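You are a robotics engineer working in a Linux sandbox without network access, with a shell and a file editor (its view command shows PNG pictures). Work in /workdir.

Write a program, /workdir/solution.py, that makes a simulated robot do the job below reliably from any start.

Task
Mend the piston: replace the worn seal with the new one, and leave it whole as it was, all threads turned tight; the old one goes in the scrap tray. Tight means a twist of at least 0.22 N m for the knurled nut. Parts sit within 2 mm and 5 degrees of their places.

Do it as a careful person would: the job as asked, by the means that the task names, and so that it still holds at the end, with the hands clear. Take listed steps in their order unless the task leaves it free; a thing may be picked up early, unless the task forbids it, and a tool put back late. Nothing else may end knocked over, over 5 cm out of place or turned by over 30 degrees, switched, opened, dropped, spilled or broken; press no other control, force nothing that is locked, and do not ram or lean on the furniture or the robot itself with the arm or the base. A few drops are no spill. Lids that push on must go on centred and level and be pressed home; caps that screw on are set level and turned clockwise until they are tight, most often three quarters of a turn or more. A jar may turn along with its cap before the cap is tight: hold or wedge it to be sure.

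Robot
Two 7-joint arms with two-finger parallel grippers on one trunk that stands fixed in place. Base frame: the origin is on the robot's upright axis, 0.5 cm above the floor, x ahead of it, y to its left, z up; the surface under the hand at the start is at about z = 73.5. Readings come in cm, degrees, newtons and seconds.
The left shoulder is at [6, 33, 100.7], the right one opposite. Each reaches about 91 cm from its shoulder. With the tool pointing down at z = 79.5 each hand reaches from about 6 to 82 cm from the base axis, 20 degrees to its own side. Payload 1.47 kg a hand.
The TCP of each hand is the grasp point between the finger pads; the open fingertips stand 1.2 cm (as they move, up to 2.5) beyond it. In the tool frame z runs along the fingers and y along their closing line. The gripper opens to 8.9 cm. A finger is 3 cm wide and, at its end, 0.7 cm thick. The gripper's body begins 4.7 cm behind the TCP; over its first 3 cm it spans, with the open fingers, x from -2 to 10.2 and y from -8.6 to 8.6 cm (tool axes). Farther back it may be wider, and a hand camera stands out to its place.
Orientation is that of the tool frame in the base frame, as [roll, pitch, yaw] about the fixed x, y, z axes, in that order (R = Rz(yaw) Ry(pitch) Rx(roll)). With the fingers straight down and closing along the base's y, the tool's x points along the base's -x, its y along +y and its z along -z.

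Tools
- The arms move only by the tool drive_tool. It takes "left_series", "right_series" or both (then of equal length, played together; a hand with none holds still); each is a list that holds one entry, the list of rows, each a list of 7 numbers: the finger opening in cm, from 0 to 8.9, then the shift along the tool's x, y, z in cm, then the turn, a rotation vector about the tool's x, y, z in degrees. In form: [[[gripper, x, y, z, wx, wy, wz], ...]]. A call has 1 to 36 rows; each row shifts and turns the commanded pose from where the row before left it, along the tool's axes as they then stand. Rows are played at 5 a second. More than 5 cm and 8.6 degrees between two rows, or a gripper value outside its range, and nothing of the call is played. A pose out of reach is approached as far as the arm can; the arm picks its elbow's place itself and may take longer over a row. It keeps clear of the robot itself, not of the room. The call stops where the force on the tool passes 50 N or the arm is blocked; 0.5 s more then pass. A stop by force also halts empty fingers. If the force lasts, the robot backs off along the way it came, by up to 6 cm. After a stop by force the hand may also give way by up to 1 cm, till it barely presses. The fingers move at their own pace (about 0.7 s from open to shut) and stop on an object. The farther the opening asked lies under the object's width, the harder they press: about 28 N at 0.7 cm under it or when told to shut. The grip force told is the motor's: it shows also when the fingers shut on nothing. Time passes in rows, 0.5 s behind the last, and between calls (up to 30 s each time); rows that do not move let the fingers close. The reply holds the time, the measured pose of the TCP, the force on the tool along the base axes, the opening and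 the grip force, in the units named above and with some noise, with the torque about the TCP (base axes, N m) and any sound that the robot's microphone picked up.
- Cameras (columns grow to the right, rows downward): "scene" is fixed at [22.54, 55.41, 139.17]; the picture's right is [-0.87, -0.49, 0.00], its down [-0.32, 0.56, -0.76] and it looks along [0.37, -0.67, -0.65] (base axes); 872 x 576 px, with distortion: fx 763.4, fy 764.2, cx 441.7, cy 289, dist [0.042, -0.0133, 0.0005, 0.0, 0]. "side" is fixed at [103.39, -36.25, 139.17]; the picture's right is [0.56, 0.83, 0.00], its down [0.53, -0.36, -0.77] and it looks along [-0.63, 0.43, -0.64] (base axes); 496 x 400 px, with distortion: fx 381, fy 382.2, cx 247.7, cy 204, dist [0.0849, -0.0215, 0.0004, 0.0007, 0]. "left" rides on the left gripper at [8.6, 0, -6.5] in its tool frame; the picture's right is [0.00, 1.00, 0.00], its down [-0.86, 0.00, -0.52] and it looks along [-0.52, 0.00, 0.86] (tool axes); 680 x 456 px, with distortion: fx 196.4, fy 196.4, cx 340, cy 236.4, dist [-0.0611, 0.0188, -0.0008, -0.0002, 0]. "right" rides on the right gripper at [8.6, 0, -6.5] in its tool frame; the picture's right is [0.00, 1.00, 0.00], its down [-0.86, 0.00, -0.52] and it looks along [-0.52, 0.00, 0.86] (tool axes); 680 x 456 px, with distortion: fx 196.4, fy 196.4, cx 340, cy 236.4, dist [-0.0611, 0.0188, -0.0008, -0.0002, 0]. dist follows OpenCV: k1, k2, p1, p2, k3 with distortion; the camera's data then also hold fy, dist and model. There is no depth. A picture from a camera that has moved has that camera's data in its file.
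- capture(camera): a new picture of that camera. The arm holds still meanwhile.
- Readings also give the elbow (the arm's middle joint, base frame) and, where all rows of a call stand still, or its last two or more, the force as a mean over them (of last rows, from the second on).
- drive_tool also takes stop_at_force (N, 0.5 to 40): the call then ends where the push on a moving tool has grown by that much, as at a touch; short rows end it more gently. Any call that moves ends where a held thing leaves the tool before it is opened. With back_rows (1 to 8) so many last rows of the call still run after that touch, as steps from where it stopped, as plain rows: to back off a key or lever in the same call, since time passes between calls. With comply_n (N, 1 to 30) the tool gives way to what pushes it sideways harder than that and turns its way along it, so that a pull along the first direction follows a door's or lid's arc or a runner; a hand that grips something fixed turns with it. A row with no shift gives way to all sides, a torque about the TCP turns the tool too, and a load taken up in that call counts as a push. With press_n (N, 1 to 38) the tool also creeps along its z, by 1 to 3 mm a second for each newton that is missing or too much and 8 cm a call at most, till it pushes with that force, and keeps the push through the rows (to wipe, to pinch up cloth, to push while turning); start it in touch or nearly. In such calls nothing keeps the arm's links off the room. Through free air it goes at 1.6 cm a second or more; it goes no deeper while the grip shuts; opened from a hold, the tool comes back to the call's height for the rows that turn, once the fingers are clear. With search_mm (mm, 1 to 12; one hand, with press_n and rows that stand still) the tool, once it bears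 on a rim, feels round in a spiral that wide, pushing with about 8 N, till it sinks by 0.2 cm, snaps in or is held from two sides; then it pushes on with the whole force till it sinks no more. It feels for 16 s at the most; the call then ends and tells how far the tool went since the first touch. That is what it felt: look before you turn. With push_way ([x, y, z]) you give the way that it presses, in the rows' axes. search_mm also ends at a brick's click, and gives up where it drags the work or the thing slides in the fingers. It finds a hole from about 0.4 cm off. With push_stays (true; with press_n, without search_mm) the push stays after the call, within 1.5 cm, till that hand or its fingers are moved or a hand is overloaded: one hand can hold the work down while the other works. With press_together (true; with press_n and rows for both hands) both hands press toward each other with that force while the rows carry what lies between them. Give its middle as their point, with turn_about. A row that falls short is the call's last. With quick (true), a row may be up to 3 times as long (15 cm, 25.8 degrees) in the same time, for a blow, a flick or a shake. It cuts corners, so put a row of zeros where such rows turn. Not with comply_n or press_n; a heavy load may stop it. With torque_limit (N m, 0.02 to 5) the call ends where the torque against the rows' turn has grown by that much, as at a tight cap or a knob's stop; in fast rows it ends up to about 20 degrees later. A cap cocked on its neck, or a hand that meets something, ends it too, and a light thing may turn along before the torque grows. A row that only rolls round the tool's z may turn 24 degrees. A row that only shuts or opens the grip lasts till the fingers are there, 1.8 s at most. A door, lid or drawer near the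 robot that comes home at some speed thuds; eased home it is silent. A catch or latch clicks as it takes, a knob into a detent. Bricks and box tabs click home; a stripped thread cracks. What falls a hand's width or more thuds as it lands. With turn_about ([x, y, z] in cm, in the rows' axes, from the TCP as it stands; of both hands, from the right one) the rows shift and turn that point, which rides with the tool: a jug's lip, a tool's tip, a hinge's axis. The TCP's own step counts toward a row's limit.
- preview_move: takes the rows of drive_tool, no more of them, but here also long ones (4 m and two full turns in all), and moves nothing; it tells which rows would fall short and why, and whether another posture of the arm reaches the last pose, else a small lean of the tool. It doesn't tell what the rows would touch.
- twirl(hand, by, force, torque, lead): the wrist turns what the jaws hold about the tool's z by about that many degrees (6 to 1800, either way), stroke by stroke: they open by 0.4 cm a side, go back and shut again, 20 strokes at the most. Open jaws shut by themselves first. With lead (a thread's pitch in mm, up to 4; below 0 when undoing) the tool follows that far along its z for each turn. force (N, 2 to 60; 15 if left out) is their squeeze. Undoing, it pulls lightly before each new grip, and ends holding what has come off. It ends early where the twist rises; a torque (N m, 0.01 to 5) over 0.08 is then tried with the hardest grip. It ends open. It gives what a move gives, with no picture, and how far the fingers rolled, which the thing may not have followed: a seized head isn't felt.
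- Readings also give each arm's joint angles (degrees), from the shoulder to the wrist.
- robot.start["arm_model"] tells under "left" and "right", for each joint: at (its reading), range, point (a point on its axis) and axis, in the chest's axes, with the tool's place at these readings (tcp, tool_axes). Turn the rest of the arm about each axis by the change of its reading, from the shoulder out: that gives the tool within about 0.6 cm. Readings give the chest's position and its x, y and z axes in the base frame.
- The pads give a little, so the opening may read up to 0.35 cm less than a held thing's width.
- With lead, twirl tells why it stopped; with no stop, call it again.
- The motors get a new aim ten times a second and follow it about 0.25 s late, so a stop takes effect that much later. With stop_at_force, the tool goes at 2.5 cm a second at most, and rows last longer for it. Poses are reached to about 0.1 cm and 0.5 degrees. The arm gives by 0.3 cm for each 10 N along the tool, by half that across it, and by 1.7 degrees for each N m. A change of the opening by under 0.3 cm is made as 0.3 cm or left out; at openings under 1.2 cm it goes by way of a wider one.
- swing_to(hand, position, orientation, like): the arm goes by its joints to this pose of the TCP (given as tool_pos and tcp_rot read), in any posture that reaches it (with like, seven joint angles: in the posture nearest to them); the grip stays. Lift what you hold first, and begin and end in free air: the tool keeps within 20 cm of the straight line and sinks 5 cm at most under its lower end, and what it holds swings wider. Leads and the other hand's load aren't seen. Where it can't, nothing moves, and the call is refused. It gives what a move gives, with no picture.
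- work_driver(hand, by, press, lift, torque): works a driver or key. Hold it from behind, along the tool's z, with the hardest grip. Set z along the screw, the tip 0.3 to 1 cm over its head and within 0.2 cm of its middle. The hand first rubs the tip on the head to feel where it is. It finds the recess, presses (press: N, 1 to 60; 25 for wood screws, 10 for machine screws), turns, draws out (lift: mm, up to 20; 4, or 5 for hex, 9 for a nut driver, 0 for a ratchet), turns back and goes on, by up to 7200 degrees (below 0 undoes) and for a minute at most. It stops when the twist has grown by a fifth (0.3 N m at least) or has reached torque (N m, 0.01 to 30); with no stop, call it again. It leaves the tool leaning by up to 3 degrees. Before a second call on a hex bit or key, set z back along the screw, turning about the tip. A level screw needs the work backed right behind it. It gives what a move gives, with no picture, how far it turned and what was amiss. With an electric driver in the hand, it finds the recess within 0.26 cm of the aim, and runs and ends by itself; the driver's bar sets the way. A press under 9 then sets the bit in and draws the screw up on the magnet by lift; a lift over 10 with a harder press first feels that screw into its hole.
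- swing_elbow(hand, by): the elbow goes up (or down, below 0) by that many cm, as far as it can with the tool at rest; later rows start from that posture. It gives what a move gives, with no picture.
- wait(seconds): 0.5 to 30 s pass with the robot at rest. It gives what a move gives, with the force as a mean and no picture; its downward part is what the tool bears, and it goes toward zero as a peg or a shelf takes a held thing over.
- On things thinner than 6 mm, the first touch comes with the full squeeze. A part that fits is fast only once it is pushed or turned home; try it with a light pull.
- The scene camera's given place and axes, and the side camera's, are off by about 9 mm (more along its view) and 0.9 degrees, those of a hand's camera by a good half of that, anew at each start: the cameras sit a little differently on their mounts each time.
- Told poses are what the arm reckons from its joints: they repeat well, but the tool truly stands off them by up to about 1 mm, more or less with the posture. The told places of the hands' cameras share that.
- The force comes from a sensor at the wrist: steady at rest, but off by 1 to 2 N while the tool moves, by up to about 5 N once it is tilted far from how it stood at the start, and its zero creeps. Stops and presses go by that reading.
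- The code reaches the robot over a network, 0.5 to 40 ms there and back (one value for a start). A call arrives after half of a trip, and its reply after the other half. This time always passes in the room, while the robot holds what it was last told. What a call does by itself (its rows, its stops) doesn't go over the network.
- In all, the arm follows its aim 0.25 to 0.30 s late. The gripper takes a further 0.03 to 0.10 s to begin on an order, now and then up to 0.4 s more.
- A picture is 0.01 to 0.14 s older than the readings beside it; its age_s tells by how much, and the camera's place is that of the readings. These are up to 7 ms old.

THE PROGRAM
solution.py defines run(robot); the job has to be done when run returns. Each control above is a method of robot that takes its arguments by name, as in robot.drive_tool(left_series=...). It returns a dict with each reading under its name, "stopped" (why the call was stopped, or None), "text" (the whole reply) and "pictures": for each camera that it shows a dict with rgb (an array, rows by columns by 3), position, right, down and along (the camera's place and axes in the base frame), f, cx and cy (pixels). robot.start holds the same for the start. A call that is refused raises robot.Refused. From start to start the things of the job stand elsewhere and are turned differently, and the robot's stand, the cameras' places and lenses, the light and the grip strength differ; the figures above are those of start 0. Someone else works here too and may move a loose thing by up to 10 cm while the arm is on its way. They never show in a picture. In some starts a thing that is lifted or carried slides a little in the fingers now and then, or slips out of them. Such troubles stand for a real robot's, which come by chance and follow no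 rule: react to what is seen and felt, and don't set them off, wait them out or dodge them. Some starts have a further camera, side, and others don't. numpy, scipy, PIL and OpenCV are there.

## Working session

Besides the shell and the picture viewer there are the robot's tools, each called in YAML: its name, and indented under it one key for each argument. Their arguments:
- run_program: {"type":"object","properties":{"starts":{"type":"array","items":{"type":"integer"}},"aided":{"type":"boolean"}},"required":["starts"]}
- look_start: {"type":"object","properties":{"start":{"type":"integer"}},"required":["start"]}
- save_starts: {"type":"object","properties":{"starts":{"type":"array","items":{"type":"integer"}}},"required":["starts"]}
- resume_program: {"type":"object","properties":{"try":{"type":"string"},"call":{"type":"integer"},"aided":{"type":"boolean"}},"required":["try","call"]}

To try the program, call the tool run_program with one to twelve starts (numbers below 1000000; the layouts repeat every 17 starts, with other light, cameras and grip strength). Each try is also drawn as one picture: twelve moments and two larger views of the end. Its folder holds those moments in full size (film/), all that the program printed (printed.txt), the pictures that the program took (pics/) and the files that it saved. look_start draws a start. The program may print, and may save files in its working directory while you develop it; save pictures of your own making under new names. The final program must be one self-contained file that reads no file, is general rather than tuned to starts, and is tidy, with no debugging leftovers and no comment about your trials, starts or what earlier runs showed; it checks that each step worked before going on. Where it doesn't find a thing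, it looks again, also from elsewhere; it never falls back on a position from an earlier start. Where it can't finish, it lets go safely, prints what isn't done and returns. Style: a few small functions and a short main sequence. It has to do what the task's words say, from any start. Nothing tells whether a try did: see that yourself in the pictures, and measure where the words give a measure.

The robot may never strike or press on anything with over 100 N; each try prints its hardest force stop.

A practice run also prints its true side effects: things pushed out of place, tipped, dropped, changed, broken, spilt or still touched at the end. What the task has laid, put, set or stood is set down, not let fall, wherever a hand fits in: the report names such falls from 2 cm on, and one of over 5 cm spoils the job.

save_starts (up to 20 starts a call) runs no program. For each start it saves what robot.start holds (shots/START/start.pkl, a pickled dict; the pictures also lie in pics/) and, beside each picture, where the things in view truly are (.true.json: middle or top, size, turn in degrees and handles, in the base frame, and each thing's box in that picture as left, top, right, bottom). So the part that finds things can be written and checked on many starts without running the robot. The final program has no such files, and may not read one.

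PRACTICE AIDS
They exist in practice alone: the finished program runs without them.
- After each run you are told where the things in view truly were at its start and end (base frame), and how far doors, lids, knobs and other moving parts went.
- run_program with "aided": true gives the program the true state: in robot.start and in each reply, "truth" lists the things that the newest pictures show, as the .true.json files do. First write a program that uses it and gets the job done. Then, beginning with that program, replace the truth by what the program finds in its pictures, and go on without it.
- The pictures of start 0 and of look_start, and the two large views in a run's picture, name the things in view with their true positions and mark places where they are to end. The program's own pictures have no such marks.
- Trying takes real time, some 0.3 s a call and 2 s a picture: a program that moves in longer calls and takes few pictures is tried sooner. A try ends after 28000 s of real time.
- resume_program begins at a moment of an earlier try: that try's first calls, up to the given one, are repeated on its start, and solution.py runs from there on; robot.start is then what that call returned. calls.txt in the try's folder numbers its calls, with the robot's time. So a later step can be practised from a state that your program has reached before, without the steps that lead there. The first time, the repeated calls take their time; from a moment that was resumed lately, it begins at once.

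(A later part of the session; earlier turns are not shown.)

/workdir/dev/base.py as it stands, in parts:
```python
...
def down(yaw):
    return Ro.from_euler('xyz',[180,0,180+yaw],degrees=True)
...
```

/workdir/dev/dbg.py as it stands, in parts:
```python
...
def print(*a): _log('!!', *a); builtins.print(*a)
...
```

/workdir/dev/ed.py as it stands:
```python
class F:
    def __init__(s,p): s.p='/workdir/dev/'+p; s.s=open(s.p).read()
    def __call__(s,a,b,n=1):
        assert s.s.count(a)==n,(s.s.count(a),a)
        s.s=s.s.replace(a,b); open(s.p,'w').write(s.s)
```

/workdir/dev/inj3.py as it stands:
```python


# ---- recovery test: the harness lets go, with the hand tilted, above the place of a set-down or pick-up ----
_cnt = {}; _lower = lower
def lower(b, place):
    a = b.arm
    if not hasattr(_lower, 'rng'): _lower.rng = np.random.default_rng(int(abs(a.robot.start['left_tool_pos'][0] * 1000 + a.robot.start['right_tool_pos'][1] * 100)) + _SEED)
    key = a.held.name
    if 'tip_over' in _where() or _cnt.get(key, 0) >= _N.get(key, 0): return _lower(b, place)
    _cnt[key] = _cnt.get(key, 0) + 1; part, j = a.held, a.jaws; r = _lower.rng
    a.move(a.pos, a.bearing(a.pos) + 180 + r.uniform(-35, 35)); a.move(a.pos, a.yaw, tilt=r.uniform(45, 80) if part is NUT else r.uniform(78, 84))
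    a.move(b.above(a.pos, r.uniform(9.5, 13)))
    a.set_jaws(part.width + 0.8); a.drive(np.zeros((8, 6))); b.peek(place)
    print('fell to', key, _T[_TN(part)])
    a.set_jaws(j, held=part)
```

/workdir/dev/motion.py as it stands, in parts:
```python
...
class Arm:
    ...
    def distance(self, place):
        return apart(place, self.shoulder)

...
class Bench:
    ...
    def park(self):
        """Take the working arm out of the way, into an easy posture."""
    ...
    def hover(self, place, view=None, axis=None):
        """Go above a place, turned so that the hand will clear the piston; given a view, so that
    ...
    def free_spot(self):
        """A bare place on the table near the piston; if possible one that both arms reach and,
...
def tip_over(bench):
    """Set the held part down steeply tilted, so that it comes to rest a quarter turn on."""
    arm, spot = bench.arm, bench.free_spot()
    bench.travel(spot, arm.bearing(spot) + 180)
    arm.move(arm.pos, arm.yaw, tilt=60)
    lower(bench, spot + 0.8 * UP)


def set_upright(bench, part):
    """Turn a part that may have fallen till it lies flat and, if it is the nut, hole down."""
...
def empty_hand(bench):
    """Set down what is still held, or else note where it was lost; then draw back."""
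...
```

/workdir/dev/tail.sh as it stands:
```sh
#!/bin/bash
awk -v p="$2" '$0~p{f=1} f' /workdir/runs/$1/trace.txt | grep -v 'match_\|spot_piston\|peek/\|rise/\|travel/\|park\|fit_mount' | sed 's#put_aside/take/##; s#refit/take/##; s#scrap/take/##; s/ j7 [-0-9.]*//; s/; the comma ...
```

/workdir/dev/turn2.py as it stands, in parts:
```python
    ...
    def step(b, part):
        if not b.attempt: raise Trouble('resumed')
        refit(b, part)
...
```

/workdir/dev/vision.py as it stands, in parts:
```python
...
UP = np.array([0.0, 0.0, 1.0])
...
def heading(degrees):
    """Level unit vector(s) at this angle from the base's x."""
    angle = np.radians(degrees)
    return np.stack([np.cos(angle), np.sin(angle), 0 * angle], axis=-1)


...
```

```bash
cd /workdir && cat runs/027_start212/printed.txt | head -20; for r in 210 211 212; do grep 'tip_over/lower/lower/set_jaws' runs/027_start$r/trace.txt | sed 's/.*set_jaws//' | cut -c1-60; done; dev/tail.sh 027_start212 set_upright 400 130 | grep -v 'descend\|/move\|glide' | grep "knurled nut'\|Trouble\|shows_hole\|set_jaws" | head -70
```

```text
fell to knurled nut ([42.6, 5.3, 74.3], -174.0, 180)
Trouble: the knurled nut is not in the fingers.
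fell to knurled nut ([39.4, 12.4, 74.3], 91.0, 180)
Trouble: the knurled nut is not in the fingers.
Trouble: the knurled nut does not come to lie the right way up.
The nut took a twist of 0.37 N m.
The piston is mended.
 l [46.01, 7.87, 75.96] [-179.6, -60.1, -32.4] F [-0.6, 0.5,
 l [43.23, 12.93, 75.95] [-179.9, -60.2, -28.8] F [-0.6, 0.4
 l [40.96, 3.2, 75.97] [-179.9, -60.5, -40.4] F [-0.2, 0.0, 
 l [39.95, 10.86, 75.98] [179.9, -60.2, -33.1] F [0.0, 0.2, 
 l [38.5, 0.21, 75.97] [-180.0, -59.6, -45.3] F [0.3, 0.4, -
 r [37.01, 5.99, 75.94] [-180.0, -60.5, 51.3] F [0.5, -0.2, 
 l [39.57, -4.41, 75.97] [-179.8, -60.3, -48.1] F [0.2, 0.2,
 r [42.36, 11.25, 75.98] [-180.0, -60.2, 51.0] F [0.5, -0.3,
 l [35.95, 13.18, 75.98] [-179.9, -60.4, -33.5] F [0.2, 0.2,
 l [36.2, -2.94, 75.98] [180.0, -60.3, -50.6] F [0.4, 0.3, -
   > spot_on_edge ('knurled nut', None)
   > spot_part ('knurled nut', (([42.59,  5.25, 74.78]), 0.75))
   > shows_hole True
67 241.1 su/grip/set_jaws l [42.25, 5.22, 76.54] [-179.8, 19.8, 177.7] F [0.0, 0.1, -0.4] w 3.37 gf 28.0 
   > grip ('knurled nut', 'hold', ([0.66, 0.  , 2.83]), 'err', ([-0.01, -0.05,  0.24]))
      {'knurled nut': ([43.4, 5.9, 92.8], -172.0, 160)}
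76 267.7 su/tip_over/lower/lower/set_jaws l [40.96, 3.2, 75.97] [-179.9, -60.5, -40.4] F [-0.2, 0.0, -0.2] w 4.23 gf 0.1 
      {'knurled nut': ([41.8, 1.6, 75.1], -132.0, 90)}
   > spot_on_edge ('knurled nut', (([ 41.84,   1.59,  75.24, 136.  ]), 0.74))
   > spot_part ('knurled nut', None)
84 297.5 su/grip/set_jaws l [41.86, 1.62, 76.72] [179.9, -0.2, -46.0] F [-0.3, -0.1, -0.3] w 3.32 gf 28.2 
   > grip ('knurled nut', 'hold', ([-0.01,  0.  ,  2.57]), 'err', ([ 0.04, -0.01, -0.06]))
      {'knurled nut': ([43.9, 5.9, 93.3], 91.0, 90)}
93 327.3 su/tip_over/lower/lower/set_jaws l [39.95, 10.86, 75.98] [179.9, -60.2, -33.1] F [0.0, 0.2, -0.2] w 4.2 gf 0.2 
      {'knurled nut': ([40.2, 10.3, 74.3], -176.0, 0)}
   > spot_on_edge ('knurled nut', None)
   > spot_part ('knurled nut', (([40.19, 10.24, 74.21]), 0.69))
   > shows_hole False
   > spot_part ('knurled nut', (([40.24, 10.23, 73.45]), 0.92))
   > spot_part ('knurled nut', (([40.24, 10.23, 73.47]), 0.88))
105 360.6 pick_up/grip/set_jaws l [40.18, 10.21, 76.13] [179.8, 0.2, -178.5] F [-0.2, -0.3, -0.3] w 3.4 gf 27.6 
   > grip ('knurled nut', 'hold', ([-0.02,  0.  ,  2.63]), 'err', ([ 0.02, -0.07,  0.1 ]))
111 378.5 put_aside/set_down/lower/set_jaws l [44.06, -3.41, 84.57] [-179.5, -72.9, -73.0] F [0.1, 0.3, -0.1] w 4.0 gf 0.0  heard:
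      {'knurled nut': ([39.4, 12.4, 74.3], 91.0, 180)}
116 390.0 put_aside/set_down/lower/set_jaws l [44.01, -3.43, 89.98] [-179.7, -0.1, -179.0] F [0.1, 0.0, -0.5] w 1.48 gf 0.2 
!! Trouble: the knurled nut is not in the fingers.
117 391.5 empty_hand/set_jaws l [44.01, -3.43, 89.98] [-179.7, -0.1, -179.0] F [0.2, 0.1, -0.7] w 4.61 gf 0.1 
   > spot_on_edge ('knurled nut', (([39.26, 11.95, 75.24, 72.  ]), 0.49))
   > spot_on_edge ('knurled nut', None)
   > spot_part ('knurled nut', (([39.36, 12.36, 74.75]), 0.88))
   > shows_hole True
135 458.1 su/grip/set_jaws l [39.24, 12.05, 76.44] [-179.9, 20.1, -116.7] F [0.2, -0.3, -0.2] w 3.4 gf 28.1 
   > grip ('knurled nut', 'hold', ([0.65, 0.  , 2.73]), 'err', ([-0.04, -0.04,  0.24]))
      {'knurled nut': ([43.5, 5.8, 92.8], 29.0, 160)}
145 486.7 su/tip_over/lower/lower/set_jaws l [38.5, 0.21, 75.97] [-180.0, -59.6, -45.3] F [0.3, 0.4, -0.1] w 4.2 gf 0.0 
      {'knurled nut': ([39.6, -1.0, 75.1], -135.0, 90)}
   > spot_on_edge ('knurled nut', (([ 39.57,  -0.89,  75.24, 136.  ]), 0.69))
   > spot_part ('knurled nut', None)
167 577.4 su/grip/set_jaws r [39.55, -0.86, 76.75] [-180.0, -0.1, 133.4] F [0.4, -0.1, 0.1] w 3.37 gf 28.4 
   > grip ('knurled nut', 'hold', ([-0.04, -0.  ,  2.61]), 'err', ([-0.03,  0.11, -0.06]))
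      {'knurled nut': ([43.9, 5.9, 93.2], -89.0, 90)}
176 604.7 su/tip_over/lower/lower/set_jaws r [37.01, 5.99, 75.94] [-180.0, -60.5, 51.3] F [0.5, -0.2, 0.1] w 4.23 gf 0.1 
      {'knurled nut': ([37.5, 6.4, 74.3], 87.0, 180)}
   > spot_on_edge ('knurled nut', None)
   > spot_part ('knurled nut', (([37.47,  6.42, 74.56]), 0.96))
   > shows_hole True
187 647.9 su/grip/set_jaws l [37.28, 6.08, 76.42] [179.7, 20.0, -125.0] F [0.2, -0.1, -0.2] w 3.4 gf 27.9 
   > grip ('knurled nut', 'hold', ([0.59, 0.  , 2.73]), 'err', ([-0.03,  0.02,  0.24]))
      {'knurled nut': ([43.5, 6.0, 92.9], 33.0, 160)}
196 675.2 su/tip_over/lower/lower/set_jaws l [39.57, -4.41, 75.97] [-179.8, -60.3, -48.1] F [0.2, 0.2, -0.5] w 4.2 gf 0.0 
      {'knurled nut': ([41.0, -5.3, 75.1], -137.0, 90)}
   > spot_on_edge ('knurled nut', (([ 40.98,  -5.38,  75.24, 132.  ]), 0.58))
   > spot_on_edge ('knurled nut', (([ 40.98,  -5.38,  75.24, 132.  ]), 0.63))
   > spot_part ('knurled nut', None)
218 797.4 su/grip/set_jaws r [40.95, -5.38, 76.93] [179.8, -0.1, 133.2] F [0.3, -0.3, -0.1] w 3.28 gf 27.5 
   > grip ('knurled nut', 'hold', ([-0.02,  0.  ,  2.79]), 'err', ([-0.02, -0.08, -0.06]))
      {'knurled nut': ([43.9, 5.9, 93.1], -90.0, 90)}
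227 824.5 su/tip_over/lower/lower/set_jaws r [42.36, 11.25, 75.98] [-180.0, -60.2, 51.0] F [0.5, -0.3, -0.3] w 4.2 gf 0.0 
      {'knurled nut': ([43.4, 12.6, 74.3], 97.0, 180)}
   > spot_on_edge ('knurled nut', None)
   > spot_part ('knurled nut', (([43.37, 12.6 , 74.62]), 0.79))
   > shows_hole True
238 865.0 su/grip/set_jaws l [43.28, 12.39, 76.54] [-179.8, 19.8, -113.5] F [0.4, 0.2, -0.4] w 3.4 gf 27.6 
   > grip ('knurled nut', 'hold', ([0.77, 0.  , 2.79]), 'err', ([-0.03, -0.  ,  0.24]))
      {'knurled nut': ([43.4, 5.9, 92.8], 32.0, 160)}
247 893.3 su/tip_over/lower/lower/set_jaws l [35.95, 13.18, 75.98] [-179.9, -60.4, -33.5] F [0.2, 0.2, -0.5] w 4.2 gf 0.0 
!! Trouble: the knurled nut does not come to lie the right way up.
      {'knurled nut': ([37.3, 12.4, 75.1], -124.0, 90)}
   > spot_on_edge ('knurled nut', (([ 37.3 ,  12.43,  75.24, 148.  ]), 0.71))
   > spot_part ('knurled nut', None)
```

```bash
cd /workdir/dev && cat > /tmp/e1.py <<'EOF'
from ed import F
m=F('motion.py')
m('''    def free_spot(self):
        """A bare place on the table near the piston; if possible one that both arms reach and,
        after a trouble, a fresh one."""''','''    def free_spot(self, least=0):
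        """A bare place on the table near the piston; if possible one that both arms reach, at
        least this far from the shoulder and, after a trouble, a fresh one."""''')
m('''            cost += sum(4 * self.attempt''','''            cost += 5 * (least - self.arm.distance(points)).clip(0)
            cost += sum(4 * self.attempt''')
m("arm, spot = bench.arm, bench.free_spot()\n    bench.travel","arm, spot = bench.arm, bench.free_spot(least=45)\n    bench.travel")
m('''            scores -= 60 * abs(np.sin(np.radians(yaws - axis)))''','''            along, across, _ = heading(yaws - axis).T
            scores += along / 2 - 60 * abs(across)''')
m('''hole down."""
    for _ in range(5):''','''hole down."""
    way = 0
    for _ in range(5):''')
m('''            place = standing.pose[:3] - 1.1 * UP
            bench.hover(place, axis=standing.pose[3])''','''            place, axis = standing.pose[:3] - 1.1 * UP, standing.pose[3]
            bench.hover(place, axis=axis + 180 * round((way - axis) / 180))''')
m('''        tip_over(bench)
''','''        tip_over(bench)
        way = arm.yaw  # a second quarter turn goes on this way
''')
EOF
PYTHONPATH=. python3 /tmp/e1.py && cd .. && (cat dev/vision.py dev/motion.py dev/dbg.py; echo; echo "_SEED=1; _N={'knurled nut':2}"; cat dev/inj3.py) > solution.py && python3 -m py_compile solution.py && grep -n "least\|way" dev/motion.py | head -20
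```

```text
17:    """One arm, pointing down. Its yaw is the way that its camera looks."""
85:        """The turn to this yaw at the target, the way round that stays in the wrist's range."""
120:        """A small step up or down that yields sideways; returns the push (a pull is below 0),
143:    def pull(self, force, way, free):
144:        """Pull up step by step, with up to this force; tells whether the hand made this way."""
145:        top = self.pos[2] + way
200:        """Rise and go over to the target; after a trouble, an empty hand feels its way there."""
213:        """Take the working arm out of the way, into an easy posture."""
315:        away = (place - at_height(self.piston, place[2])) / distance
316:        return place + away * np.clip(2 * STACK_RADIUS - distance, 0, 1.2)
354:            raise Trouble(f"something is in the way above the {part.name}")
366:    def free_spot(self, least=0):
368:        least this far from the shoulder and, after a trouble, a fresh one."""
380:            cost += 5 * (least - self.arm.distance(points)).clip(0)
435:    arm, spot = bench.arm, bench.free_spot(least=45)
443:    way = 0
452:            bench.hover(place, axis=axis + 180 * round((way - axis) / 180))
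462:        way = arm.yaw  # a second quarter turn goes on this way
463:    raise Trouble(f"the {part.name} does not come to lie the right way up")
513:    """Lay the part in the scrap tray, by way of the table and the other hand if it is far."""
```

run_program:
  starts: [202,212]
  aided: true

```text
start 202: the program ran to its end; ended at 1337 s after 426 calls; force stops 0; side effects: none; picture: runs/028_start202/film.png
truly, at the start (base frame, cm): filler piston middle [43.8, 17.9, 79.2], turned -75.0 degrees; seal middle [48.3, -6.7, 74.3], turned -105.0 degrees; guide ring middle [43.8, 17.9, 82.9], turned -75.0 degrees; end plate middle [43.8, 17.9, 84.0], turned -75.0 degrees; knurled nut middle [43.8, 17.9, 85.4], turned -75.0 degrees; worn seal middle [43.8, 17.9, 81.7], turned -75.0 degrees; scrap tray top [47.2, 33.9, 73.7], turned -80.0 degrees; service tray middle [48.3, -6.7, 73.9], turned -105.0 degrees; scrap tray middle [47.2, 33.9, 74.8], turned -80.0 degrees; piston leaflet middle [75.9, 15.5, 86.6], turned -83.0 degrees
truly, at the end (base frame, cm): filler piston middle [43.8, 17.9, 79.2], turned -75.0 degrees; seal middle [43.9, 17.9, 81.7], turned 156.0 degrees; guide ring middle [43.8, 17.9, 82.9], turned -76.0 degrees; end plate middle [43.8, 17.9, 84.0], turned -75.0 degrees; knurled nut middle [43.8, 17.9, 85.4], turned 145.0 degrees; worn seal middle [47.1, 33.7, 74.3], turned -22.0 degrees; scrap tray top [47.2, 33.9, 73.7], turned -80.0 degrees; scrap tray middle [47.2, 33.9, 74.8], turned -80.0 degrees; service tray middle [48.2, -6.7, 73.9], turned -105.0 degrees
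fell to knurled nut ([31.7, 11.1, 74.2], -166.0, 180)
Trouble: the knurled nut is not in the fingers.
fell to knurled nut ([29.6, 4.6, 74.2], -141.0, 180)
Trouble: the knurled nut is not in the fingers.
Trouble: the left hand does not get to [48.2 -6.7 89.7].
Trouble: the left hand does not get to [48.2 -6.7 89.7].
Trouble: the left hand does not get to [48.2 -6.7 89.7].
Trouble: the left hand does not get to [48.2 -6.7 89.7].
The nut took a twist of 0.41 N m.
The piston is mended.

start 212: the program ran to its end; ended at 825 s after 303 calls; force stops 0; side effects: none; picture: runs/028_start212/film.png
truly, at the start (base frame, cm): filler piston middle [55.8, 5.9, 79.4], turned -81.0 degrees; seal middle [58.9, -21.7, 74.4], turned -94.0 degrees; guide ring middle [55.8, 5.9, 83.0], turned -81.0 degrees; end plate middle [55.8, 5.9, 84.1], turned -81.0 degrees; knurled nut middle [55.8, 5.9, 85.5], turned -81.0 degrees; worn seal middle [55.8, 5.9, 81.8], turned -81.0 degrees; scrap tray top [56.0, 23.9, 73.8], turned -71.0 degrees; service tray middle [58.9, -21.7, 74.0], turned -94.0 degrees; scrap tray middle [56.0, 23.9, 74.9], turned -71.0 degrees
truly, at the end (base frame, cm): filler piston middle [55.8, 5.9, 79.4], turned -81.0 degrees; seal middle [55.8, 5.9, 81.8], turned -75.0 degrees; guide ring middle [55.7, 5.9, 83.0], turned -81.0 degrees; end plate middle [55.8, 5.9, 84.1], turned -81.0 degrees; knurled nut middle [55.8, 5.9, 85.5], turned -22.0 degrees; worn seal middle [56.0, 23.8, 74.4], turned -63.0 degrees; scrap tray top [56.0, 23.8, 73.8], turned -71.0 degrees; scrap tray middle [56.0, 23.8, 74.9], turned -71.0 degrees; service tray middle [58.9, -21.7, 74.0], turned -94.0 degrees
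fell to knurled nut ([40.7, 15.0, 74.3], -162.0, 0)
Trouble: the knurled nut is not in the fingers.
fell to knurled nut ([42.4, 7.5, 74.3], -34.0, 0)
Trouble: the knurled nut is not in the fingers.
The nut took a twist of 0.35 N m.
The piston is mended.
```

```bash
cd /workdir && grep -n -B8 -m1 'does not get to' runs/028_start202/trace.txt | cut -c1-330; echo ....; grep -A14 'does not get to' runs/028_start202/trace.txt | tail -22 | cut -c1-300
```

```text
375-262 879.5 scrap/lies_in_scrap_tray/locate/search/peek/cross/move l [47.3, 34.02, 89.67] [-180.0, 0.1, -143.8] F [0.2, 0.1, 0.1] Tz 0.0 w 6.21 gf 0.0 j7 -0.7 
376-   > match_flat ('worn seal', 0.9)
377-   > match_flat ('worn seal', 0.84)
378-   > match_flat ('worn seal', 0.71)
379-264 882.6 refit/take/pick_up/visit/search/peek/cross/move l [48.13, -3.81, 89.54] [179.8, 0.0, -175.9] F [0.3, -0.1, -0.2] Tz 0.01 w 7.41 gf 0.0 j7 32.2  left hand out of reach, approached as far as the arm can: row 11 (row 11: joint 6 at its end (1 is at the shoulder); short by 3.0 cm and 3.0 degrees)
380-265 883.4 refit/take/pick_up/visit/search/peek/cross/move l [48.14, -4.04, 89.68] [-179.7, 0.1, -175.8] F [0.2, 0.1, -0.3] Tz 0.02 w 7.41 gf 0.0 j7 33.5  left hand out of reach, approached as far as the arm can: row 1 (row 1: joint 6 at its end (1 is at the shoulder); short by 2.7 cm and 2.0 degrees)
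381-266 884.2 refit/take/pick_up/visit/search/peek/cross/move l [48.07, -4.16, 89.8] [-179.6, 0.2, -175.8] F [0.3, 0.2, -0.2] Tz 0.01 w 7.41 gf 0.1 j7 33.0  left hand out of reach, approached as far as the arm can: row 1 (row 1: joint 6 at its end (1 is at the shoulder); short by 2.6 cm and 2.0 degrees)
382-267 885.0 refit/take/pick_up/visit/search/peek/cross/move l [48.05, -4.24, 89.79] [-179.5, 0.3, -176.3] F [0.3, 0.0, -0.1] Tz 0.0 w 7.41 gf 0.0 j7 32.2  left hand out of reach, approached as far as the arm can: row 1 (row 1: joint 6 at its end (1 is at the shoulder); short by 2.5 cm and 2.0 degrees)
383:!! Trouble: the left hand does not get to [48.2 -6.7 89.7].
....
285 899.7 refit/take/set_upright/inspect/locate/search/peek/cross/move l [47.91, -5.42, 90.33] [-178.2, 1.7, -177.3] F [0.1, 0.1, -0.1] Tz 0.01 w 7.41 gf 0.0 j7 28.8  left hand out of reach, approached as far as the arm can: row 1 (row 1: joint 6 at its end (1 is at the shoulder); short by 1.5 cm an
286 900.5 refit/take/set_upright/inspect/locate/search/peek/cross/move l [47.87, -5.5, 90.23] [-178.3, 1.7, -177.2] F [0.2, 0.1, -0.3] Tz 0.02 w 7.41 gf 0.0 j7 29.2  left hand out of reach, approached as far as the arm can: row 1 (row 1: joint 6 at its end (1 is at the shoulder); short by 1.4 cm and
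287 901.3 refit/take/set_upright/inspect/locate/search/peek/cross/move l [47.86, -5.52, 90.24] [-178.2, 1.7, -177.3] F [0.1, 0.0, 0.0] Tz 0.0 w 7.41 gf 0.0 j7 29.1  left hand out of reach, approached as far as the arm can: row 1 (row 1: joint 6 at its end (1 is at the shoulder); short by 1.4 cm and 
288 902.1 refit/take/set_upright/inspect/locate/search/peek/cross/move l [47.84, -5.61, 90.25] [-178.2, 1.8, -177.3] F [0.4, 0.2, 0.0] Tz 0.01 w 7.41 gf 0.1 j7 29.7  left hand out of reach, approached as far as the arm can: row 1 (row 1: joint 6 at its end (1 is at the shoulder); short by 1.3 cm and
289 902.9 refit/take/set_upright/inspect/locate/search/peek/cross/move l [47.84, -5.59, 90.35] [-178.1, 1.8, -177.3] F [0.5, 0.0, -0.2] Tz 0.01 w 7.41 gf 0.1 j7 29.1  left hand out of reach, approached as far as the arm can: row 1 (row 1: joint 6 at its end (1 is at the shoulder); short by 1.3 cm an
290 903.6 refit/take/set_upright/inspect/locate/search/peek/cross/move l [47.83, -5.61, 90.34] [-178.1, 1.8, -177.3] F [0.3, -0.1, -0.2] Tz 0.01 w 7.41 gf 0.0 j7 29.1  left hand out of reach, approached as far as the arm can: row 1 (row 1: joint 6 at its end (1 is at the shoulder); short by 1.3 cm a
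291 904.4 refit/take/set_upright/inspect/locate/search/peek/cross/move l [47.83, -5.61, 90.34] [-178.1, 1.8, -177.3] F [0.5, -0.1, -0.1] Tz 0.01 w 7.41 gf 0.0 j7 29.1  left hand out of reach, approached as far as the arm can: row 1 (row 1: joint 6 at its end (1 is at the shoulder); short by 1.4 cm a
!! Trouble: the left hand does not get to [48.2 -6.7 89.7].
292 905.2 refit/take/set_upright/inspect/locate/search/peek/cross/move l [47.83, -5.74, 90.28] [-178.0, 1.9, -177.4] F [0.5, 0.2, -0.4] Tz 0.01 w 7.41 gf 0.1 j7 29.6  left hand out of reach, approached as far as the arm can: row 1 (row 1: joint 6 at its end (1 is at the shoulder); short by 1.3 cm an
293 906.0 refit/take/set_upright/inspect/locate/search/peek/cross/move l [47.84, -5.68, 90.34] [-178.0, 1.9, -177.4] F [0.5, 0.3, -0.2] Tz 0.01 w 7.41 gf 0.1 j7 29.5  left hand out of reach, approached as far as the arm can: row 1 (row 1: joint 6 at its end (1 is at the shoulder); short by 1.2 cm an
294 906.8 refit/take/set_upright/inspect/locate/search/peek/cross/move l [47.82, -5.67, 90.33] [-178.0, 1.9, -177.4] F [0.3, -0.1, -0.1] Tz 0.02 w 7.41 gf 0.0 j7 28.3  left hand out of reach, approached as far as the arm can: row 1 (row 1: joint 6 at its end (1 is at the shoulder); short by 1.3 cm a
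295 907.6 refit/take/set_upright/inspect/locate/search/peek/cross/move l [47.83, -5.7, 90.34] [-178.0, 1.9, -177.4] F [0.4, 0.2, 0.0] Tz 0.01 w 7.41 gf 0.1 j7 30.0  left hand out of reach, approached as far as the arm can: row 1 (row 1: joint 6 at its end (1 is at the shoulder); short by 1.2 cm and 
   > match_flat ('new seal', 0.81)
   > match_flat ('new seal', 0.72)
   > match_flat ('new seal', 0.56)
297 909.3 refit/take/set_upright/inspect/choose_arm/park/move l [44.16, -2.27, 96.22] [-178.0, 1.9, -177.4] F [0.4, -0.1, 0.1] Tz 0.0 w 7.41 gf 0.0 j7 19.2 
298 914.6 refit/take/set_upright/inspect/choose_arm/park l [35.98, 33.06, 105.16] [-180.0, -0.1, -139.8] F [0.3, 0.0, -0.1] Tz 0.02 w 7.41 gf 0.0 j7 -130.2 
299 937.6 refit/take/set_upright/inspect/choose_arm/calibrate/search/peek/cross/move r [42.91, 16.81, 89.69] [-179.9, 0.0, 178.2] F [-0.1, 0.3, 0.1] Tz 0.03 w 8.88 gf 0.0 j7 -121.5 
   > match_piston 0.53
   > spot_piston ('', (array([ 43.88,  17.85,  74.79, 194.87]), 1.0))
301 942.2 refit/take/set_upright/inspect/choose_arm/calibrate/peek/cross/move r [38.83, 10.04, 89.68] [-179.9, -0.3, 84.2] F [0.1, 0.2, -0.1] Tz 0.03 w 8.88 gf 0.1 j7 -33.2 
   > match_piston 0.61
```

```bash
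cd /workdir/dev && cat > /tmp/e2.py <<'EOF'
from ed import F
m=F('motion.py')
m('''            set_upright(bench, part)
''','''            set_upright(bench, part)
            bench.park()
''')
m('''            empty_hand(bench)
            step(bench, part)''','''            empty_hand(bench)
            if attempt % 3 == 2:  # the arm's posture may be what is wrong
                bench.park()
            step(bench, part)''')
EOF
PYTHONPATH=. python3 /tmp/e2.py && cd .. && cat dev/vision.py dev/motion.py dev/dbg.py > solution.py && python3 -m py_compile solution.py && cp dev/vision.py old/vision_v5.py && cp dev/motion.py old/motion_v5.py; python3 -c "print([(s, s%17) for s in range(300,317)])"
```

```text
[(300, 11), (301, 12), (302, 13), (303, 14), (304, 15), (305, 16), (306, 0), (307, 1), (308, 2), (309, 3), (310, 4), (311, 5), (312, 6), (313, 7), (314, 8), (315, 9), (316, 10)]
```

run_program:
  starts: [300,301,302,303,304,305,306,307,308]
  aided: true

```text
start 300: the program ran to its end; ended at 676 s after 251 calls; force stops 0; side effects: none; picture: runs/029_start300/film.png
truly, at the start (base frame, cm): filler piston middle [63.5, 4.1, 79.0], turned -104.0 degrees; seal middle [72.8, -21.1, 74.1], turned -64.0 degrees; guide ring middle [63.5, 4.1, 82.7], turned -104.0 degrees; end plate middle [63.5, 4.1, 83.8], turned -104.0 degrees; knurled nut middle [63.5, 4.1, 85.1], turned -104.0 degrees; worn seal middle [63.5, 4.1, 81.5], turned -104.0 degrees; scrap tray top [65.9, 23.4, 73.5], turned -90.0 degrees; scrap tray middle [65.9, 23.4, 74.6], turned -90.0 degrees
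truly, at the end (base frame, cm): filler piston middle [63.5, 4.1, 79.0], turned -104.0 degrees; seal middle [63.5, 4.1, 81.5], turned -44.0 degrees; guide ring middle [63.5, 4.1, 82.6], turned -104.0 degrees; end plate middle [63.5, 4.1, 83.7], turned -105.0 degrees; knurled nut middle [63.5, 4.1, 85.1], turned 46.0 degrees; worn seal middle [65.8, 23.1, 74.1], turned -87.0 degrees; scrap tray top [65.9, 23.4, 73.5], turned -90.0 degrees; scrap tray middle [65.9, 23.4, 74.6], turned -90.0 degrees
The nut took a twist of 0.35 N m.
The piston is mended.

start 301: the program ran to its end; ended at 748 s after 263 calls; force stops 0; side effects: none; picture: runs/029_start301/film.png
truly, at the start (base frame, cm): filler piston middle [62.1, 3.3, 79.3], turned -115.0 degrees; seal middle [47.8, -17.7, 74.4], turned -92.0 degrees; guide ring middle [62.1, 3.3, 83.0], turned -115.0 degrees; end plate middle [62.1, 3.3, 84.1], turned -115.0 degrees; knurled nut middle [62.1, 3.3, 85.5], turned -115.0 degrees; worn seal middle [62.1, 3.3, 81.8], turned -115.0 degrees; scrap tray top [66.8, 24.2, 73.8], turned -121.0 degrees; service tray middle [47.8, -17.7, 74.0], turned -92.0 degrees; scrap tray middle [66.8, 24.2, 74.9], turned -121.0 degrees
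truly, at the end (base frame, cm): filler piston middle [62.1, 3.3, 79.3], turned -115.0 degrees; seal middle [62.1, 3.4, 81.8], turned -77.0 degrees; guide ring middle [62.1, 3.3, 83.0], turned -116.0 degrees; end plate middle [62.1, 3.4, 84.1], turned -116.0 degrees; knurled nut middle [62.1, 3.3, 85.5], turned 18.0 degrees; worn seal middle [66.4, 23.9, 74.4], turned -96.0 degrees; scrap tray top [66.8, 24.2, 73.8], turned -121.0 degrees; service tray middle [47.9, -18.4, 74.0], turned -92.0 degrees; scrap tray middle [66.8, 24.2, 74.9], turned -121.0 degrees
Trouble: the new seal is not in the fingers.
The nut took a twist of 0.35 N m.
The piston is mended.

start 302: the program ran to its end; ended at 672 s after 257 calls; force stops 0; side effects: none; picture: runs/029_start302/film.png
truly, at the start (base frame, cm): filler piston middle [61.2, 6.5, 79.9], turned -79.0 degrees; seal middle [61.8, -20.7, 74.9], turned -66.0 degrees; guide ring middle [61.2, 6.5, 83.5], turned -79.0 degrees; end plate middle [61.2, 6.5, 84.6], turned -79.0 degrees; knurled nut middle [61.2, 6.5, 86.0], turned -79.0 degrees; worn seal middle [61.2, 6.5, 82.3], turned -79.0 degrees; scrap tray top [58.9, 23.1, 74.3], turned -73.0 degrees; scrap tray middle [58.9, 23.1, 75.4], turned -73.0 degrees; service tray middle [61.8, -20.7, 74.5], turned -66.0 degrees
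truly, at the end (base frame, cm): filler piston middle [61.2, 6.5, 79.9], turned -79.0 degrees; seal middle [61.2, 6.5, 82.3], turned -45.0 degrees; guide ring middle [61.2, 6.5, 83.5], turned -82.0 degrees; end plate middle [61.2, 6.5, 84.6], turned -83.0 degrees; knurled nut middle [61.2, 6.5, 86.0], turned 64.0 degrees; worn seal middle [59.2, 23.0, 74.9], turned -64.0 degrees; scrap tray top [58.9, 23.1, 74.3], turned -73.0 degrees; scrap tray middle [58.9, 23.1, 75.4], turned -73.0 degrees; service tray middle [61.8, -20.7, 74.5], turned -66.0 degrees
The nut took a twist of 0.38 N m.
The piston is mended.

start 303: the program ran to its end; ended at 639 s after 238 calls; force stops 0; side effects: none; picture: runs/029_start303/film.png
truly, at the start (base frame, cm): filler piston middle [56.3, 9.6, 80.0], turned -83.0 degrees; seal middle [52.4, -15.8, 75.1], turned -79.0 degrees; guide ring middle [56.3, 9.6, 83.6], turned -83.0 degrees; end plate middle [56.3, 9.6, 84.7], turned -83.0 degrees; knurled nut middle [56.3, 9.6, 86.1], turned -83.0 degrees; worn seal middle [56.3, 9.6, 82.5], turned -83.0 degrees; scrap tray top [53.8, 28.6, 74.5], turned -78.0 degrees; service tray middle [52.4, -15.8, 74.7], turned -79.0 degrees; scrap tray middle [53.8, 28.6, 75.6], turned -78.0 degrees
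truly, at the end (base frame, cm): filler piston middle [56.3, 9.6, 80.0], turned -83.0 degrees; seal middle [56.3, 9.6, 82.4], turned -67.0 degrees; guide ring middle [56.3, 9.6, 83.6], turned -86.0 degrees; end plate middle [56.3, 9.6, 84.7], turned -86.0 degrees; knurled nut middle [56.3, 9.6, 86.1], turned 57.0 degrees; worn seal middle [53.7, 28.4, 75.1], turned -63.0 degrees; scrap tray top [53.8, 28.6, 74.5], turned -78.0 degrees; scrap tray middle [53.8, 28.6, 75.6], turned -78.0 degrees; service tray middle [52.4, -15.7, 74.7], turned -79.0 degrees
The nut took a twist of 0.42 N m.
The piston is mended.

start 304: the program ran to its end; ended at 711 s after 252 calls; force stops 0; side effects: none; picture: runs/029_start304/film.png
truly, at the start (base frame, cm): filler piston middle [43.8, 17.9, 80.7], turned -75.0 degrees; seal middle [48.3, -6.7, 75.7], turned -105.0 degrees; guide ring middle [43.8, 17.9, 84.3], turned -75.0 degrees; end plate middle [43.8, 17.9, 85.4], turned -75.0 degrees; knurled nut middle [43.8, 17.9, 86.8], turned -75.0 degrees; worn seal middle [43.8, 17.9, 83.1], turned -75.0 degrees; scrap tray top [47.2, 33.9, 75.1], turned -80.0 degrees; service tray middle [48.3, -6.7, 75.3], turned -105.0 degrees; scrap tray middle [47.2, 33.9, 76.2], turned -80.0 degrees
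truly, at the end (base frame, cm): filler piston middle [43.8, 17.9, 80.7], turned -75.0 degrees; seal middle [43.9, 17.9, 83.1], turned -92.0 degrees; guide ring middle [43.8, 17.9, 84.3], turned -71.0 degrees; end plate middle [43.9, 17.9, 85.4], turned -70.0 degrees; knurled nut middle [43.8, 17.9, 86.8], turned 78.0 degrees; worn seal middle [47.1, 33.8, 75.7], turned -22.0 degrees; scrap tray top [47.2, 33.9, 75.1], turned -80.0 degrees; scrap tray middle [47.2, 33.9, 76.2], turned -80.0 degrees; service tray middle [48.3, -6.7, 75.3], turned -105.0 degrees
Trouble: the end plate is not in the fingers.
The nut took a twist of 0.42 N m.
The piston is mended.

start 305: the program ran to its end; ended at 769 s after 284 calls; force stops 0; side effects: none; picture: runs/029_start305/film.png
truly, at the start (base frame, cm): filler piston middle [68.8, 3.9, 79.4], turned -87.0 degrees; seal middle [54.1, -21.3, 74.5], turned -86.0 degrees; guide ring middle [68.8, 3.9, 83.1], turned -87.0 degrees; end plate middle [68.8, 3.9, 84.2], turned -87.0 degrees; knurled nut middle [68.8, 3.9, 85.6], turned -87.0 degrees; worn seal middle [68.8, 3.9, 81.9], turned -87.0 degrees; scrap tray top [59.8, 21.5, 73.9], turned -89.0 degrees; service tray middle [54.1, -21.3, 74.1], turned -86.0 degrees; scrap tray middle [59.8, 21.5, 75.0], turned -89.0 degrees
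truly, at the end (base frame, cm): filler piston middle [68.8, 3.9, 79.4], turned -87.0 degrees; seal middle [68.9, 3.8, 81.9], turned -52.0 degrees; guide ring middle [68.8, 3.8, 83.1], turned -87.0 degrees; end plate middle [68.8, 3.8, 84.2], turned -89.0 degrees; knurled nut middle [68.8, 3.9, 85.6], turned 63.0 degrees; worn seal middle [59.5, 21.2, 74.5], turned -74.0 degrees; scrap tray top [59.8, 21.5, 73.9], turned -89.0 degrees; service tray middle [54.1, -21.4, 74.1], turned -86.0 degrees; scrap tray middle [59.8, 21.5, 75.0], turned -89.0 degrees
Trouble: the new seal is not in the fingers.
The nut took a twist of 0.40 N m.
The piston is mended.

start 306: the program ran to its end; ended at 671 s after 252 calls; force stops 0; side effects: none; picture: runs/029_start306/film.png
truly, at the start (base frame, cm): filler piston middle [55.8, 4.9, 79.1], turned -83.0 degrees; seal middle [58.2, -18.9, 74.2], turned -94.0 degrees; guide ring middle [55.8, 4.9, 82.8], turned -83.0 degrees; end plate middle [55.8, 4.9, 83.9], turned -83.0 degrees; knurled nut middle [55.8, 4.9, 85.3], turned -83.0 degrees; worn seal middle [55.8, 4.9, 81.6], turned -83.0 degrees; scrap tray top [54.3, 19.8, 73.6], turned -83.0 degrees; scrap tray middle [54.3, 19.8, 74.7], turned -83.0 degrees; service tray middle [58.2, -18.9, 73.8], turned -94.0 degrees
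truly, at the end (base frame, cm): filler piston middle [55.8, 4.9, 79.1], turned -83.0 degrees; seal middle [55.8, 4.9, 81.6], turned -72.0 degrees; guide ring middle [55.7, 4.9, 82.8], turned -85.0 degrees; end plate middle [55.7, 4.9, 83.9], turned -79.0 degrees; knurled nut middle [55.8, 4.9, 85.3], turned 48.0 degrees; worn seal middle [54.3, 19.6, 74.2], turned -69.0 degrees; scrap tray top [54.3, 19.8, 73.6], turned -83.0 degrees; scrap tray middle [54.3, 19.8, 74.7], turned -83.0 degrees; service tray middle [58.2, -19.0, 73.8], turned -94.0 degrees
The nut took a twist of 0.40 N m.
The piston is mended.

start 307: the program ran to its end; ended at 717 s after 266 calls; force stops 0; side effects: none; picture: runs/029_start307/film.png
truly, at the start (base frame, cm): filler piston middle [43.0, 1.4, 79.5], turned -113.0 degrees; seal middle [42.4, -24.6, 74.5], turned -107.0 degrees; guide ring middle [43.0, 1.4, 83.1], turned -113.0 degrees; end plate middle [43.0, 1.4, 84.2], turned -113.0 degrees; knurled nut middle [43.0, 1.4, 85.6], turned -113.0 degrees; worn seal middle [43.0, 1.4, 81.9], turned -113.0 degrees; scrap tray top [45.9, 21.1, 73.9], turned -83.0 degrees; scrap tray middle [45.9, 21.1, 75.0], turned -83.0 degrees; service tray middle [42.4, -24.6, 74.1], turned -107.0 degrees
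truly, at the end (base frame, cm): filler piston middle [43.0, 1.4, 79.5], turned -113.0 degrees; seal middle [43.0, 1.4, 81.9], turned -88.0 degrees; guide ring middle [43.0, 1.4, 83.1], turned -121.0 degrees; end plate middle [43.0, 1.4, 84.2], turned -115.0 degrees; knurled nut middle [43.0, 1.4, 85.6], turned 45.0 degrees; worn seal middle [45.6, 20.9, 74.5], turned -95.0 degrees; scrap tray top [46.0, 21.1, 73.9], turned -83.0 degrees; service tray middle [42.4, -24.6, 74.1], turned -107.0 degrees; scrap tray middle [46.0, 21.1, 75.0], turned -83.0 degrees
Trouble: the guide ring is not in the fingers.
The nut took a twist of 0.36 N m.
The piston is mended.

start 308: the program ran to its end; ended at 650 s after 241 calls; force stops 0; side effects: none; picture: runs/029_start308/film.png
truly, at the start (base frame, cm): filler piston middle [60.6, 11.7, 79.0], turned -61.0 degrees; seal middle [47.1, -15.3, 74.1], turned -85.0 degrees; guide ring middle [60.6, 11.7, 82.7], turned -61.0 degrees; end plate middle [60.6, 11.7, 83.8], turned -61.0 degrees; knurled nut middle [60.6, 11.7, 85.2], turned -61.0 degrees; worn seal middle [60.6, 11.7, 81.5], turned -61.0 degrees; scrap tray top [50.4, 31.2, 73.5], turned -70.0 degrees; service tray middle [47.1, -15.3, 73.7], turned -85.0 degrees; scrap tray middle [50.4, 31.2, 74.6], turned -70.0 degrees
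truly, at the end (base frame, cm): filler piston middle [60.6, 11.7, 79.0], turned -61.0 degrees; seal middle [60.6, 11.7, 81.5], turned -72.0 degrees; guide ring middle [60.6, 11.7, 82.7], turned -62.0 degrees; end plate middle [60.6, 11.7, 83.8], turned -63.0 degrees; knurled nut middle [60.6, 11.7, 85.2], turned 80.0 degrees; worn seal middle [50.4, 30.9, 74.1], turned -42.0 degrees; scrap tray top [50.4, 31.2, 73.5], turned -70.0 degrees; scrap tray middle [50.4, 31.2, 74.6], turned -70.0 degrees; service tray middle [47.1, -15.3, 73.7], turned -85.0 degrees
The nut took a twist of 0.52 N m.
The piston is mended.
```

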